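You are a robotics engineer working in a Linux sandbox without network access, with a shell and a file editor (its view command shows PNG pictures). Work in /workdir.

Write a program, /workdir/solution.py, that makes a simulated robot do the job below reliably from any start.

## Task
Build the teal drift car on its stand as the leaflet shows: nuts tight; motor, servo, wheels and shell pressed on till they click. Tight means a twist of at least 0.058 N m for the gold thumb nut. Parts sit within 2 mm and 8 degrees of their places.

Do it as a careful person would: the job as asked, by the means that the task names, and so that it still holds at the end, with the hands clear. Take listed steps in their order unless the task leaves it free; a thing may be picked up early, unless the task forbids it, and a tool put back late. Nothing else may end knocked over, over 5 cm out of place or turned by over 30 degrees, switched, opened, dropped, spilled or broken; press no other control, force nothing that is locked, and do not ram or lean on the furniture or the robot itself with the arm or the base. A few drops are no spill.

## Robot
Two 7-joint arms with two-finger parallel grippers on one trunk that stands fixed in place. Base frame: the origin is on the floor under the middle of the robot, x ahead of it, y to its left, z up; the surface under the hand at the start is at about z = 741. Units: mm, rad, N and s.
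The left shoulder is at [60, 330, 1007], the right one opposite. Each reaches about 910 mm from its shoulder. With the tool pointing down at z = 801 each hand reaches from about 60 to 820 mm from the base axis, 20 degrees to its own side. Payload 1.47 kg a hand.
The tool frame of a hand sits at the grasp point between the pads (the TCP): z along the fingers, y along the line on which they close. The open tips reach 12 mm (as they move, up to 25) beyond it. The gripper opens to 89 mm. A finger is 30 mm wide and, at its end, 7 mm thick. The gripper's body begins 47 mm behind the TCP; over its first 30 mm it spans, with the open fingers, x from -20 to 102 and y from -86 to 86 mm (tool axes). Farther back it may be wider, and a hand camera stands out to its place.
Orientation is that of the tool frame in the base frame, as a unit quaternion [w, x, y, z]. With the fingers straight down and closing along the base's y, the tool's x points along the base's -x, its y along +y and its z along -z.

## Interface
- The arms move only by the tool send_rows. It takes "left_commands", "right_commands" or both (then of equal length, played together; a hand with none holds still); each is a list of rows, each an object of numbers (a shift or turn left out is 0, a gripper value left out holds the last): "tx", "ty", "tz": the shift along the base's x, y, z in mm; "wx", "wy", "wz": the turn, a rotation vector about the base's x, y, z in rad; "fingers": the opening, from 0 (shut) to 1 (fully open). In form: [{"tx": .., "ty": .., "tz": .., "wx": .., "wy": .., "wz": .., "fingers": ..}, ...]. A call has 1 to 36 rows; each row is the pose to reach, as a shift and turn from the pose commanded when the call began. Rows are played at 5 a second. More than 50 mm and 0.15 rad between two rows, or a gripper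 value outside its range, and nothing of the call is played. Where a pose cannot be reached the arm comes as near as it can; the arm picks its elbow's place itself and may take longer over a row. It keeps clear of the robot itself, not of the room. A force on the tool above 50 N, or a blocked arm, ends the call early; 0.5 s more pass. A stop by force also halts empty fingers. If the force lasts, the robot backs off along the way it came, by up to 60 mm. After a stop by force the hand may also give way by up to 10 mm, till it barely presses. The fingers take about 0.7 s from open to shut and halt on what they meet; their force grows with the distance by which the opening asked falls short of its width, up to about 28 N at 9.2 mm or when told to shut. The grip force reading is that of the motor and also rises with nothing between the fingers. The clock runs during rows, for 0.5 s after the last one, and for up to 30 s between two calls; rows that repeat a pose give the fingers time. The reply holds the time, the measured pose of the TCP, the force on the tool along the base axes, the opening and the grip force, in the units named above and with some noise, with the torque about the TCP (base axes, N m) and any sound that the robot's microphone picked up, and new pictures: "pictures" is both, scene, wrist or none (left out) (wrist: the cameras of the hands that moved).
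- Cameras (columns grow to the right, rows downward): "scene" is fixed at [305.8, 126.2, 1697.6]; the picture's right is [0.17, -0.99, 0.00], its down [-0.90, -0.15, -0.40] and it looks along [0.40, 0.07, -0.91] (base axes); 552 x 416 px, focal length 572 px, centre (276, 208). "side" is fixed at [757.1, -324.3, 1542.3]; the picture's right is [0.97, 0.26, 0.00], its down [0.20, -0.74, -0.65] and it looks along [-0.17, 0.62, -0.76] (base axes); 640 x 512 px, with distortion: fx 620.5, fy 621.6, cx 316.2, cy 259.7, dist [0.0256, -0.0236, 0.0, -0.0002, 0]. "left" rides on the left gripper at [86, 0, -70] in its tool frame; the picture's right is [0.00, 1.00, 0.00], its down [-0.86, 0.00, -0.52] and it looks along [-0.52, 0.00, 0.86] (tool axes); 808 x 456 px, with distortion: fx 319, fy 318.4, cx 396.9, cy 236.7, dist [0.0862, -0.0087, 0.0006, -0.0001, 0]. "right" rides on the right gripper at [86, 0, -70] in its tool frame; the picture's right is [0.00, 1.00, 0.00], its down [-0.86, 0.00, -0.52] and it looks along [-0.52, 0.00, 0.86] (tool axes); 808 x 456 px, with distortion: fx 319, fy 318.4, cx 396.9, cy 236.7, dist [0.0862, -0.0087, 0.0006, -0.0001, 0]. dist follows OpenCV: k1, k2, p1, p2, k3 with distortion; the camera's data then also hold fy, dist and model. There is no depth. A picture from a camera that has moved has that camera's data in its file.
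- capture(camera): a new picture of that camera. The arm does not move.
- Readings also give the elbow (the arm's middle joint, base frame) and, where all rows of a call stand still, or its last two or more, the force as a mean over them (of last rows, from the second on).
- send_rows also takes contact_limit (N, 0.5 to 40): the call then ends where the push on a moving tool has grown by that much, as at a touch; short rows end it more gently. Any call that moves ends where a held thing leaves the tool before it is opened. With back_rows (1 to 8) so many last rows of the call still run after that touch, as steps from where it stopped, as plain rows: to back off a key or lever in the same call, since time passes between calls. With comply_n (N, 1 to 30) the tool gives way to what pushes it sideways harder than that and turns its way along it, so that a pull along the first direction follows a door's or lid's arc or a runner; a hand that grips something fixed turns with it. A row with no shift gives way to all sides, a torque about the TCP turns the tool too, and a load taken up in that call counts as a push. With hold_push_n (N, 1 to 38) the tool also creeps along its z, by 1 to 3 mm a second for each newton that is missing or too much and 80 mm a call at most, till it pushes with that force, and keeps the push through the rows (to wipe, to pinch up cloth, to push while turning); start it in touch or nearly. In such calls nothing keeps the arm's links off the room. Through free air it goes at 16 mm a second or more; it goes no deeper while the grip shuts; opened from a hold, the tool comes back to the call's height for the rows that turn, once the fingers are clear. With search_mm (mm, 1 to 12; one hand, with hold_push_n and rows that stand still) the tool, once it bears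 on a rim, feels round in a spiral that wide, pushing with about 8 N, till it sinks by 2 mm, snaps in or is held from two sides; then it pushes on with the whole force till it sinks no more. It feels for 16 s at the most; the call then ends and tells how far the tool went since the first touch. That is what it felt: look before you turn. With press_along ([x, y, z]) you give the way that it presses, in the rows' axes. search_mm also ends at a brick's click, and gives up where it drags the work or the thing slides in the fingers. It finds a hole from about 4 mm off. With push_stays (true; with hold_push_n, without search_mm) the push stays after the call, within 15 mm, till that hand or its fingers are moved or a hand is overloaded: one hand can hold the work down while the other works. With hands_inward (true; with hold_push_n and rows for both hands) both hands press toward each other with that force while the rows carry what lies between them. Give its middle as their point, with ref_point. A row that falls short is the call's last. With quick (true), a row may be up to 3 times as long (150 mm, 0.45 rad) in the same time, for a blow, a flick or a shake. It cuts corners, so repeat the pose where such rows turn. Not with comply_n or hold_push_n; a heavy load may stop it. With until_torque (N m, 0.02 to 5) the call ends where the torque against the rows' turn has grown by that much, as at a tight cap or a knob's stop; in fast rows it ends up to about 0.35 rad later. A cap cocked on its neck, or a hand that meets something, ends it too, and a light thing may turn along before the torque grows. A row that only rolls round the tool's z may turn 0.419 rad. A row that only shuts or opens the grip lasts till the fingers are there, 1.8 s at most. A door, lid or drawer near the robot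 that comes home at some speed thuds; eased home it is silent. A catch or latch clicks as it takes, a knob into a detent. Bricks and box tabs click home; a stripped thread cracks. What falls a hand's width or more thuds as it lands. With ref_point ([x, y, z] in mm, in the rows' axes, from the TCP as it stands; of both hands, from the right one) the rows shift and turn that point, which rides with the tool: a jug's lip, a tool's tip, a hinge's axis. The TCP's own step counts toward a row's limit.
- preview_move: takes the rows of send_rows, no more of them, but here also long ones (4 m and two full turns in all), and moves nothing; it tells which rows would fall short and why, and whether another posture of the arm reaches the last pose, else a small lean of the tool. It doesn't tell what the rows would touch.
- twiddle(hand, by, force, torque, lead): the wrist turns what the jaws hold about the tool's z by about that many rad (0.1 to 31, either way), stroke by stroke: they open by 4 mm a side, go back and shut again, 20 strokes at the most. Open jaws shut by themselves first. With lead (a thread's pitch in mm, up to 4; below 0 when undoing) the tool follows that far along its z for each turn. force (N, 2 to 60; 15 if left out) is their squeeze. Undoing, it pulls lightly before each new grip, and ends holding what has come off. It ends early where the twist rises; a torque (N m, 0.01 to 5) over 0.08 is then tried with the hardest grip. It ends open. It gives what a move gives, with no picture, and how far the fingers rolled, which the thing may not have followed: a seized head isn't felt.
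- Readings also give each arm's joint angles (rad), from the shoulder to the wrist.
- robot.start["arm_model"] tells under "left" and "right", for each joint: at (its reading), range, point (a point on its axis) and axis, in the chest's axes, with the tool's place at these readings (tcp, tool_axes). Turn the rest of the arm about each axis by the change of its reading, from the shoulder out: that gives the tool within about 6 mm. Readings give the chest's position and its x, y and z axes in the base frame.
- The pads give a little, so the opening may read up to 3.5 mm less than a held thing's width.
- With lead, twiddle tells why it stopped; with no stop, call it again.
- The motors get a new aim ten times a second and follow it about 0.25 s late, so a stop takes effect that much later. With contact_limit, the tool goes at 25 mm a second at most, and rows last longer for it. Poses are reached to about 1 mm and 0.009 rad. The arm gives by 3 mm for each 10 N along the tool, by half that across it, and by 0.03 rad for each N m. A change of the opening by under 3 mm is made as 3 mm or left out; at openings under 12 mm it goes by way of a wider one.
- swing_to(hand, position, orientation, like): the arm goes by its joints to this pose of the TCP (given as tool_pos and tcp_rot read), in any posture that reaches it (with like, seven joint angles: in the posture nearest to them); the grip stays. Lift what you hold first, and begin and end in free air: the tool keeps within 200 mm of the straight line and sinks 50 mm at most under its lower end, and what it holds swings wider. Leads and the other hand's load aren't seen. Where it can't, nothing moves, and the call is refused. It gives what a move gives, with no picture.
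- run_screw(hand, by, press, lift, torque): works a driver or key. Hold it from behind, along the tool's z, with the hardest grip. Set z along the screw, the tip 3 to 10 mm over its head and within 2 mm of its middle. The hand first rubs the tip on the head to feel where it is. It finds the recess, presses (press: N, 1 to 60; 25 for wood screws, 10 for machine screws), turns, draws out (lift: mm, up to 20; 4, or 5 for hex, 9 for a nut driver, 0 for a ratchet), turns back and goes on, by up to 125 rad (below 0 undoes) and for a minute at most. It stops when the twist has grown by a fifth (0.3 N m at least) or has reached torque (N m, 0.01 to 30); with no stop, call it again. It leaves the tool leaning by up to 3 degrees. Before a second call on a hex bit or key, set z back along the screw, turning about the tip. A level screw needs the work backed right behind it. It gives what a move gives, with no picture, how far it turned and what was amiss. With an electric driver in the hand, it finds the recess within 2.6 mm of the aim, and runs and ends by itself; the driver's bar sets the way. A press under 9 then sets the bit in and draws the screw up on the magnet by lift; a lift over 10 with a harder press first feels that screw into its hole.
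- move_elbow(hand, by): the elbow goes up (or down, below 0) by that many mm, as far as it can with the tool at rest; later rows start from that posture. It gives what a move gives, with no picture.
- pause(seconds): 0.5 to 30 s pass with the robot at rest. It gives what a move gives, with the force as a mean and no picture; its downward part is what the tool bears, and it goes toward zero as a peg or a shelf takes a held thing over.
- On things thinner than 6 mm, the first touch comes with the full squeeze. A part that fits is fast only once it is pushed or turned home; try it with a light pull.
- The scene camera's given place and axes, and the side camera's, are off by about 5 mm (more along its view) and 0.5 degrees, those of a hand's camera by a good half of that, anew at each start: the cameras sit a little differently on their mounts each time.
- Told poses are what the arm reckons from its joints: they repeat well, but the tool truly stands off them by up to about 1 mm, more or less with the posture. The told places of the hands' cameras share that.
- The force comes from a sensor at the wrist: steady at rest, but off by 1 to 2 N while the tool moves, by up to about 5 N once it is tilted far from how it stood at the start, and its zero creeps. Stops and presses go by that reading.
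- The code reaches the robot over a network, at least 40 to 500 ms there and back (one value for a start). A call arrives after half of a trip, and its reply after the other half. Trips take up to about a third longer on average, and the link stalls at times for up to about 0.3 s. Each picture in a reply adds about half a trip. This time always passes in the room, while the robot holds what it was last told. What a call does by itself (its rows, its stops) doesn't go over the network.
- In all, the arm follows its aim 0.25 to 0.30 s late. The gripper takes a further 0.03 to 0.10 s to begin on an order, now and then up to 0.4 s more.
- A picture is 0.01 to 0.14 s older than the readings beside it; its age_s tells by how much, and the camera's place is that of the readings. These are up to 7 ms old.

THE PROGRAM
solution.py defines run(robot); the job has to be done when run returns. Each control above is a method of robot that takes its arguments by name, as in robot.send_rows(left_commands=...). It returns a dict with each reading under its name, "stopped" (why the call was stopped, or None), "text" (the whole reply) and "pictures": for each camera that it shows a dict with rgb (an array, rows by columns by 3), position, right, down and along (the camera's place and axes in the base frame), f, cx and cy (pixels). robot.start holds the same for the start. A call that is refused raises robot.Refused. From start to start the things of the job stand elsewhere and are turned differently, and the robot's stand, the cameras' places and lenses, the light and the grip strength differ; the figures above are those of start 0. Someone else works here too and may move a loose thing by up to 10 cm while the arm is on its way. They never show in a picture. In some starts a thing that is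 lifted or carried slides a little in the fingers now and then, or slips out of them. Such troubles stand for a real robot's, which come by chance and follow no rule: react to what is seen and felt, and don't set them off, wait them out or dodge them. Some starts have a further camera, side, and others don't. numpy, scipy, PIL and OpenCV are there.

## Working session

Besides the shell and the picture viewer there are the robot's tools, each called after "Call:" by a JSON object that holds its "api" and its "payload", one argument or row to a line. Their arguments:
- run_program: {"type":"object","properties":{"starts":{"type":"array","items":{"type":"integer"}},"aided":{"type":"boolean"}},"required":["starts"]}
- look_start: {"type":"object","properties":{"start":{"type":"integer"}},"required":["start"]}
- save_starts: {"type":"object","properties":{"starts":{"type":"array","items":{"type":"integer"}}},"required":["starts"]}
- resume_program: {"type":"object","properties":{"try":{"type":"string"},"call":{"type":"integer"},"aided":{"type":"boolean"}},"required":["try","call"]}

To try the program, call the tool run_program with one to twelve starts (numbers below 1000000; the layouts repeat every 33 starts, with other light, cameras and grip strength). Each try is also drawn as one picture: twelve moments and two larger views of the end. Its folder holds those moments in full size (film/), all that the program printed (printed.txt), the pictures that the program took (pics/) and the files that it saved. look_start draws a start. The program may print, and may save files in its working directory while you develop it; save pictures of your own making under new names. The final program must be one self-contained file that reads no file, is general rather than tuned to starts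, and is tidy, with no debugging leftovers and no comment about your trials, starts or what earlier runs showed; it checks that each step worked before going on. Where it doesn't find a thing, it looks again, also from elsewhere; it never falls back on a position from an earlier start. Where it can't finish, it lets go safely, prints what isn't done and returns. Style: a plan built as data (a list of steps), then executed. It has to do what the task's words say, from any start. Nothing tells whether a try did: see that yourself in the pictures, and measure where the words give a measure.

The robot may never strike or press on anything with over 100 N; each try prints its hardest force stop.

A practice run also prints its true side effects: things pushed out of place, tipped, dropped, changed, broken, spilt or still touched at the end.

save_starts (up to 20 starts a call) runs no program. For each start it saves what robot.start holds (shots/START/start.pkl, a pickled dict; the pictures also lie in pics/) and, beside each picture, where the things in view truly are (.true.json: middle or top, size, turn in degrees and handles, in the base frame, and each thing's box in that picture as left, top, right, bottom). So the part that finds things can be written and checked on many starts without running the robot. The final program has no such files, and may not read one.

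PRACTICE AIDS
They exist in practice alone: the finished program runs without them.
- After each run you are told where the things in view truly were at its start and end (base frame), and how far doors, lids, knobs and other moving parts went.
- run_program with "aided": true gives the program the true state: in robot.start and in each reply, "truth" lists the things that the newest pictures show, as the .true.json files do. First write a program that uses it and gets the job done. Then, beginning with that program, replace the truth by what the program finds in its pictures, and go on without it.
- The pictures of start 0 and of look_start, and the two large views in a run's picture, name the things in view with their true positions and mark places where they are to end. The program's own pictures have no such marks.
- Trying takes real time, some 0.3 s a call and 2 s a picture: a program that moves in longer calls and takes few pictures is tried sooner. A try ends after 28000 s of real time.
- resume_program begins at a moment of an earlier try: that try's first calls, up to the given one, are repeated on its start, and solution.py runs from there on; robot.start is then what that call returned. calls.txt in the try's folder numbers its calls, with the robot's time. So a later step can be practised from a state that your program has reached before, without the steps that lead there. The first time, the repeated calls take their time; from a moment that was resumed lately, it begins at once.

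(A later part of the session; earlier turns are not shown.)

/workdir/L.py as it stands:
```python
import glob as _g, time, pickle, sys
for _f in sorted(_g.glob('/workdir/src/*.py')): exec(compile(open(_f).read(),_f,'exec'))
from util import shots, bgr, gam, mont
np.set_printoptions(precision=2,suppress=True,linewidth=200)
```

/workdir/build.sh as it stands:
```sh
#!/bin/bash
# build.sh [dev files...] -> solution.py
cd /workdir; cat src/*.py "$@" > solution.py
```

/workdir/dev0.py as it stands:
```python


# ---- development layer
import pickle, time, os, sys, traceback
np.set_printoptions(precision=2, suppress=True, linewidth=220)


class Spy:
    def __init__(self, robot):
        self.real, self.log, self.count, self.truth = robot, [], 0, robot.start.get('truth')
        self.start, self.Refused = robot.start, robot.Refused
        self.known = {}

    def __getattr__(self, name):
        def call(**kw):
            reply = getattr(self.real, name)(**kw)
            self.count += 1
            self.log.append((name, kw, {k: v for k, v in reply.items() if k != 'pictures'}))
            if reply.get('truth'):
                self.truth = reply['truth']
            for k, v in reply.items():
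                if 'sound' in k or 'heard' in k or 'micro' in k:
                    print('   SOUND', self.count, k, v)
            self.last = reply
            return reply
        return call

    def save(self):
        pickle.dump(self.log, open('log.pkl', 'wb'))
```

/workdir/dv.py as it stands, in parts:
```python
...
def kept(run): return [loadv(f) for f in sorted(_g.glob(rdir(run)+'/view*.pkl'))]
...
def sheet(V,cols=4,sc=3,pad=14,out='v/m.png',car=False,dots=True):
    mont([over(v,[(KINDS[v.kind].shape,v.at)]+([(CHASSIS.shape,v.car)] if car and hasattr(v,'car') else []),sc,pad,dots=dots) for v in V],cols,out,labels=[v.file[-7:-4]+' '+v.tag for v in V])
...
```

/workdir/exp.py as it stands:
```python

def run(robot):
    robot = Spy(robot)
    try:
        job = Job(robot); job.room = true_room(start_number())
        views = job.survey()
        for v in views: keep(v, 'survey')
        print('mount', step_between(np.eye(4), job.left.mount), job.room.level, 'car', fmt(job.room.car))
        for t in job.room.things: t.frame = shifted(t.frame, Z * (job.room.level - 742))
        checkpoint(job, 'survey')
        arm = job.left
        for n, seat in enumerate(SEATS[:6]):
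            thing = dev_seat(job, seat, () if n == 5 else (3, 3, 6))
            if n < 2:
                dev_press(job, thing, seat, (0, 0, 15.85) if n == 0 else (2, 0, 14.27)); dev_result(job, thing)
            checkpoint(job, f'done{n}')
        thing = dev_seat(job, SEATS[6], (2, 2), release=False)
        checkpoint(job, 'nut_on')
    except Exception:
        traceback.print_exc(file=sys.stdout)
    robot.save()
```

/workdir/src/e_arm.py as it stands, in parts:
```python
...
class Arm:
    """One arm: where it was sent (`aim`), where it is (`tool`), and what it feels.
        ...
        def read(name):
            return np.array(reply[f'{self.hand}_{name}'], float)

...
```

```bash
cd /workdir && cat runs/014*/printed.txt | cut -c1-180 | grep -v "push [0-9]* tip"
```

```text
mount [ 1.22  0.83  4.46  0.06 -0.07 -0.38] 741.8373882882128 car [655.63 175.64 796.78] [-0.19 -0.06  0.05]
CHECKPOINT survey call 13
== motor
 hover fit [-0.99  0.51 -0.02 -0.03  0.   -2.32] 0.7421383647798742
 near fit [ 0.79 -0.28 -0.   -0.03  0.01  1.3 ] 0.7716049382716049
 down None [-0.48  0.01 -0.19  0.33 -0.01  0.19] [-0.1  0.1  0.3]
 closed 28.0 of 27.64 25.9 [ 0.1 -0.4  0.9]
 gripped fit [ 0.41 -0.27 -0.04 -0.05  0.02  0.17] 0.7329192546583851
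 held vs plan [-0.42  0.37 -0.06 -0.02 -0.15 -0.55] [-9.49 -1.98 31.23] [116.64 116.01  20.53]
 lifted fit [ 0.25 -0.01  0.43  0.07 -2.1  -0.05] [-0.4  -0.03  0.23] 0.7032258064516129 28.0
 seat held [-0.27  0.    1.03] [-1.04  0.11  0.08] 0.6516129032258065 car [ 0.07 -0.04  0.43  0.03  0.11  0.07] 0.8321917808219178
 seat held [-0.07  0.1   0.62] [-1.62  0.13  0.16] 0.6451612903225806 car [0.01 0.02 0.26 0.02 0.11 0.45] 0.7589498806682577
CHECKPOINT over0 call 30
   over part off seat [-0.03  0.2   6.3 ] F [0. 0. 0.] w 28.0 None
   touch part off seat [ 0.17 -0.09  2.3 ] F [-0.3  0.3  0.7] w 28.0 stop
   push 3 part off seat [ 0.04 -0.05  2.1 ] F [ 0.4 -0.5  2.9] w 28.0 None
   push 3 part off seat [0.03 0.09 2.2 ] F [-0.5 -0.1  3.7] w 28.0 None
   push 6 part off seat [-0.04  0.02  2.1 ] F [ 0.1 -0.1  5.2] w 28.0 None
   eased part off seat [-0.38  0.05  2.45] F [ 1.1 -0.3  1.1] w 28.0 None
 result [62.36 -0.01  2.45] [ -0.4   -0.25 -90.03] 0.5703703703703704 0.7807909604519774
 press stance [ 0.    6.   39.88] [127.28 127.28   0.  ] 1.0454115811530853
   touch tip off [0.18 0.06 1.28] F [-0.2  0.2  1.1] aim [0. 0. 0.] [0. 0. 0.] stop
   SOUND 49 heard snap
 result [63.34  0.46  1.8 ] [ -0.38  -0.02 -90.18] 0.5210084033613446 0.5170731707317073
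CHECKPOINT done0 call 55
== servo
 hover fit [ 0.57 -0.21  0.04  0.03 -0.01  0.27] 0.9469026548672567
 near fit [ 0.09 -0.1   0.04 -0.01  0.01  0.  ] 0.9545454545454546
 down None [ 0.33 -0.22 -0.06 -0.14  0.22  0.2 ] [-0.1  0.1  0.1]
 closed 22.7 of 22.6 25.2 [-0.1  0.2  0.1]
 gripped fit [-0.06 -0.08  0.03 -0.02  0.01  0.56] 0.9318181818181818
 held vs plan [-0.42  0.34 -0.1   0.13 -0.04 -0.84] [-9.43  0.38 30.31] [-127.79 -126.72   -0.1 ]
 lifted fit [ 0.11 -0.02  0.21 -0.05 -1.17  0.08] [-0.25 -0.01  0.1 ] 0.898876404494382 22.7
 seat held [0.49 0.04 1.12] [-0.39  0.03 -0.02] 0.8539325842696629 car [-0.04  0.14  0.37  0.05 -0.04  0.95] 0.692156862745098
 seat held [0.39 0.02 1.21] [-0.37 -0.07 -0.1 ] 0.7415730337078652 car [ 0.01  0.06  0.35  0.03 -0.05  1.03] 0.6735905044510386
CHECKPOINT over1 call 72
   over part off seat [-0.03 -0.23  6.31] F [0. 0. 0.] w 22.7 None
   touch part off seat [ 0.27 -0.13  3.81] F [-0.2  0.1  0.2] w 22.7 stop
   push 3 part off seat [-0.42  0.71  3.02] F [-0.1 -0.1  1.7] w 22.7 None
   push 3 part off seat [-0.99  0.25  3.03] F [-0.2  0.4  3.8] w 22.7 None
   push 6 part off seat [-1.05  0.33  2.96] F [0.5 0.  4.7] w 22.7 None
   eased part off seat [-0.18  0.77  2.52] F [-0.6 -0.5  1. ] w 22.7 None
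 result [-32.55   0.02   2.42] [  0.06   0.16 -89.62] 0.6666666666666666 0.695
 press stance [ 7.2  3.  38.3] [173.87  46.59   0.  ] 1.823989712731632
   touch tip off [ 0.31 -0.03  1.55] F [-0.1 -0.1  0.5] aim [0. 0. 0.] [0. 0. 0.] stop
   SOUND 90 heard snap
 result [-31.94  -0.34   2.09] [  0.29  -0.17 -90.02] 0.7959183673469388 0.7112860892388452
CHECKPOINT done1 call 97
== speed controller
 hover fit [ 0.16  0.27  0.   -0.    0.01 -0.25] 0.8571428571428571
 near fit [ 0.02  0.23  0.04 -0.02  0.   -0.69] 0.9428571428571428
 down None [-0.49  0.15 -0.05 -0.29  0.06 -0.21] [-0.1  0.2  0. ]
 closed 26.0 of 25.8 25.4 [0.  0.2 0.2]
 gripped fit [ 0.07 -0.11  0.01  0.    0.01  0.58] 0.8705882352941177
 held vs plan [-0.05  0.34  0.63  0.19  0.06 -0.45] [-0.03  0.28 31.17] [-127.5  -126.92   -0.08]
 lifted fit [-0.38 -0.06  0.31  0.06  0.14 -0.04] [-0.34 -0.08  0.31] 0.8795180722891566 26.0
 seat held [ 0.1   0.16 -0.04] [ 0.03 -0.05 -0.11] 0.8072289156626506 car [-0.33  0.6   0.19  0.05  0.03 -0.22] 0.7352297592997812
 seat held [-0.13  0.07  0.23] [-0.43  0.08  0.05] 0.5783132530120482 car [-0.1   0.33  0.11  0.08  0.04 -0.14] 0.667433831990794
CHECKPOINT over2 call 114
   over part off seat [-0.39  0.15  6.13] F [0. 0. 0.] w 26.0 None
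   touch part off seat [ 0.27 -0.13 -0.17] F [ 0.2 -0.1  2.3] w 26.0 None
   push 3 part off seat [ 0.22 -0.16 -0.07] F [-0.8  0.3  3.8] w 26.0 None
   push 3 part off seat [ 0.28 -0.16 -0.07] F [-0.6  0.4  3.8] w 26.0 None
   push 6 part off seat [ 0.24 -0.16 -0.07] F [0.7 0.  5.4] w 26.0 None
   eased part off seat [0.89 0.41 0.01] F [ 0.2 -0.1 -0.3] w 26.0 None
 result [12.11 -0.75  2.1 ] [ -0.11  -0.25 -90.02] 0.5616438356164384 0.7193923145665773
CHECKPOINT done2 call 123
== battery
 hover fit [-0.14 -0.77 -0.1   0.8   0.7  -1.2 ] 0.8733333333333333
 near fit [ 0.16  0.8  -0.53 13.05 -0.23  0.48] 0.6666666666666666
 down None [ 0.1   0.16  0.47 -0.31  0.23  0.01] [ 0.2  0.1 -0.3]
 closed 42.8 of 42.7 24.7 [0.2 0.1 0.1]
 gripped fit [ 1.02 -2.46 -2.08  0.5   0.86 -0.89] 0.8671875
 held vs plan [-2.39  0.78  2.    1.25  0.29  0.78] [-2.31  0.42 30.98] [-126.34 -127.33   -0.61]
 lifted fit [-0.22 -0.62  0.23 -0.12  0.    0.06] [-0.22 -0.59  0.23] 0.7857142857142857 42.8
 seat held [ 0.04 -0.25 -0.  ] [ 0.17 -0.12 -0.12] 0.8571428571428571 car [ 0.41  0.7   0.43  0.1  -0.   -0.1 ] 0.7012369172216937
 seat held [ 0.21 -0.04 -0.17] [ 0.21 -0.04 -0.06] 0.8650793650793651 car [ 0.58  0.52  0.33  0.16 -0.03 -0.08] 0.7128099173553719
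CHECKPOINT over3 call 140
   over part off seat [-0.13  0.27  5.84] F [0. 0. 0.] w 42.8 None
   touch part off seat [ 0.6  -0.02  1.44] F [-0.2  0.   0.4] w 42.8 stop
   push 3 part off seat [0.73 0.18 1.34] F [ 0.3 -0.8  2.6] w 42.8 None
   push 3 part off seat [0.32 0.18 1.36] F [0.4 0.4 3.6] w 42.8 None
   push 6 part off seat [0.35 0.19 1.35] F [0.3 0.  5.6] w 42.8 None
   eased part off seat [0.04 0.28 1.58] F [-0.3  0.2  0.7] w 42.8 None
 result [-3.62 -0.36  3.53] [ -0.41   0.07 -89.77] 0.7156862745098039 0.6910211267605634
CHECKPOINT done3 call 149
== bumper
 hover fit [ 0.43 -0.2  -0.04 -0.    0.   -0.12] 0.7922077922077922
 near fit [ 0.06 -0.39  0.    0.02 -0.    0.34] 0.7922077922077922
 down None [-0.04  0.39 -0.07 -0.22  0.24 -0.12] [-0.2 -0.3  0.2]
 closed 42.0 of 41.9 25.0 [ 0.  -0.1  0.2]
 gripped fit [ 0.52 -1.36  0.08  0.01  0.04  3.4 ] 0.610738255033557
 held vs plan [-1.35  0.25 -0.27 -0.57 -0.26 -3.33] [ 2.43  0.28 27.47] [-124.25 -120.12   10.7 ]
 lifted fit [ 0.12 -0.3  -0.4   0.16  1.14 -0.12] [ 0.43 -0.35 -0.43] 0.6573426573426573 42.0
 seat held [ 0.37 -0.15 -0.25] [0.89 0.03 0.01] 0.6503496503496503 car [ 0.09  0.23  0.01  0.01 -0.02 -0.54] 0.6687116564417178
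 seat held [ 0.46 -0.2  -0.35] [0.97 0.08 0.05] 0.6783216783216783 car [ 0.35  0.2   0.11  0.03 -0.02 -0.41] 0.6629032258064517
CHECKPOINT over4 call 166
   over part off seat [-0.47  0.3  13.01] F [0. 0. 0.] w 42.0 None
   touch part off seat [-0.27  0.01  9.31] F [-0.5  0.2  0.1] w 42.0 stop
   push 3 part off seat [-0.67  0.31  8.81] F [-0.9 -0.2  2.6] w 42.0 None
   push 3 part off seat [-1.17  0.07  8.31] F [-1.3  0.8  2.9] w 42.0 None
   push 6 part off seat [-2.58  0.72  4.42] F [ 1.2 -0.9  0. ] w 42.0 None
   eased part off seat [-2.82  0.65  4.22] F [ 0.1 -0.1  0.1] w 42.0 None
 result [-67.91   0.24   1.65] [  0.23  -0.53 -89.49] 0.8137931034482758 0.705982905982906
CHECKPOINT done4 call 175
== top deck
 hover fit [-0.02 -0.68  0.11 -0.   -0.11 -0.99] 0.8722222222222222
 near fit [-0.11 -0.02  0.08 -0.01 -0.13  0.15] 0.8166666666666667
 down None [ 0.14  0.07 -0.12  0.08 -0.2  -0.17] [ 0.2 -0.1  0. ]
 closed 5.9 of 16 0.0 [ 0.5 -0.2  2.6]
 gripped fit [ 0.01  0.35  0.04 -0.01 -0.11 -1.16] 0.7840909090909091
 held vs plan [-0.61  0.13  1.79  0.01 -0.34  1.13] [-0.69  0.13 26.94] [ -1.01 179.8    0.01]
 lifted fit [-0.27  0.02 -0.15  0.    0.15  0.01] [-0.23  0.02 -0.15] 0.0 5.9
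 seat held [-0.26 -0.01 -0.25] [ 0.   -0.14  0.01] 0.0 car [ 0.18 -0.19  0.12  0.02  0.08 -0.87] 0.601593625498008
 seat held [-0.38 -0.14 -0.18] [0.01 0.29 0.08] 0.0 car [ 0.1   0.1   0.05 -0.02  0.1  -1.06] 0.6638655462184874
CHECKPOINT over5 call 192
   over part off seat [ 0.24  0.2  12.01] F [0. 0. 0.] w 5.9 None
   touch part off seat [-0.05 -0.27  1.11] F [-0.1 -0.1  0. ] w 5.9 None
 result [ 3.54  0.2  13.54] [   0.33   -0.04 -179.64] 0.0 0.6476510067114094
CHECKPOINT done5 call 197
== nut
 hover fit [ 0.43  0.62 -0.04 -0.   -0.01  0.  ] 0.972972972972973
 near fit [ 0.13 -0.24 -0.05  0.01  0.02 -0.  ] 0.9864864864864865
 down None [-0.5   0.62  0.53  0.16 -0.12  0.42] [ 0.2  0.1 -0.1]
 closed 13.2 of 12.8 27.0 [0.  0.1 0. ]
 gripped fit [ 0.94 -0.61  0.01  0.01  0.02 -0.  ] 0.9152542372881356
 held vs plan [-0.08  0.27 -0.14 -0.12  0.28 -0.48] [-0.    0.31 28.96] [-127.54 -126.93    0.25]
 lifted fit [ 0.07  0.04 -0.12  0.07 -0.15 -0.  ] [ 0.03  0.02 -0.12] 0.8472222222222222 13.2
 seat held [-0.03  0.04  0.08] [0.33 0.05 0.  ] 0.8611111111111112 car [-0.57  0.24 -0.08  0.09 -0.19 -1.08] 0.7181425485961123
 seat held [-0.05  0.04  0.09] [0.37 0.03 0.  ] 0.8611111111111112 car [-0.04 -0.03  0.33  0.1  -0.21 -1.  ] 0.7222222222222222
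CHECKPOINT over6 call 212
   over part off seat [ 0.05 -0.05 10.66] F [0. 0. 0.] w 13.2 None
   touch part off seat [ 0.32 -0.43  4.06] F [-0.1 -0.1  0.4] w 12.9 stop
   push 2 part off seat [ 0.16 -0.37  4.06] F [ 1.4 -1.8  2. ] w 12.9 None
   push 2 part off seat [ 0.14 -0.71  3.96] F [-0.1  0.7  3. ] w 12.9 None
   eased part off seat [ 0.43 -1.31  4.61] F [-0.2  0.3 -0.8] w 12.9 None
CHECKPOINT nut_on call 217
```

```bash
cd /workdir
python3 -c "
exec(open('dv.py').read())
V=kept(14); W=[v for v in V if getattr(v,'kind','') in ('top deck',) and v.tag in ('near','gripped')]+[v for v in V if getattr(v,'kind','')=='battery' and v.tag in ('hover','near','gripped','pressed','result')]+[v for v in V if getattr(v,'kind','')=='nut' and v.tag in ('gripped','pressed')]
sheet(W,3,3,pad=30)
"
```

```text
(no output)
```

View /workdir/v/m.png

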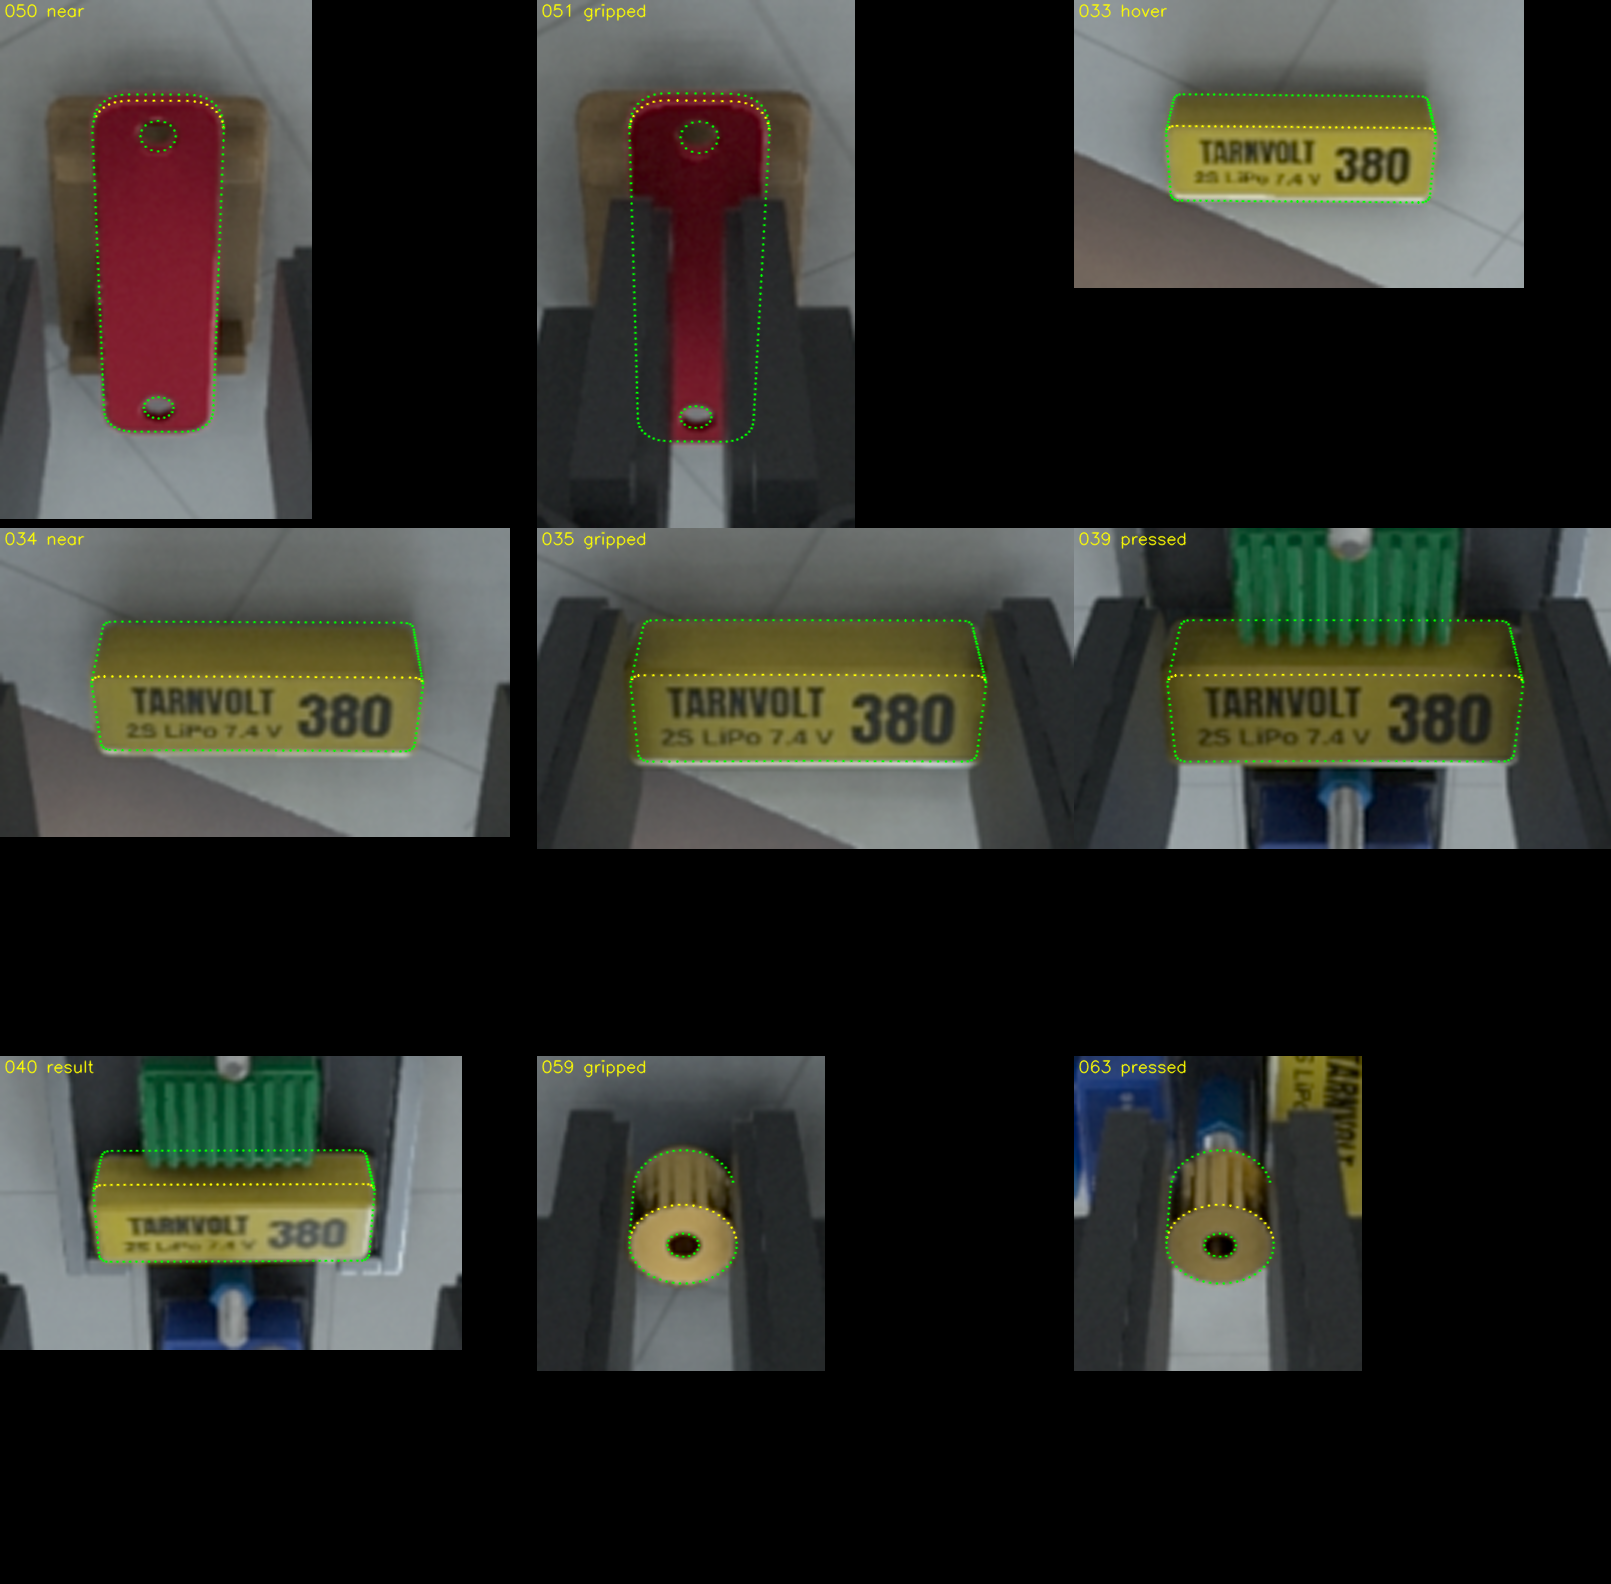

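```bash
cd /workdir && ls && wc -l src/*.py dev0.py dev1.py exp.py build.sh
```

```text
L.py
armfit.py
build.sh
cal5.pkl
cal8r.pkl
cam0.py
col.py
dev0.py
dev1.py
dim_ch.py
dim_parts.py
dim_shell.py
dims.py
dv.py
exp.py
gridcal.py
lib0.py
meas.py
mont.py
orth.py
pics
runs
shots
sim.py
solution.py
src
start0
stiff.py
t.py
t2.py
util.py
v
  199 src/a_geom.py
  177 src/b_view.py
   60 src/c_calib.py
  141 src/d_kit.py
  229 src/e_arm.py
  270 src/f_plan.py
   72 src/h_steps.py
   29 dev0.py
  176 dev1.py
   21 exp.py
    3 build.sh
 1377 total
```

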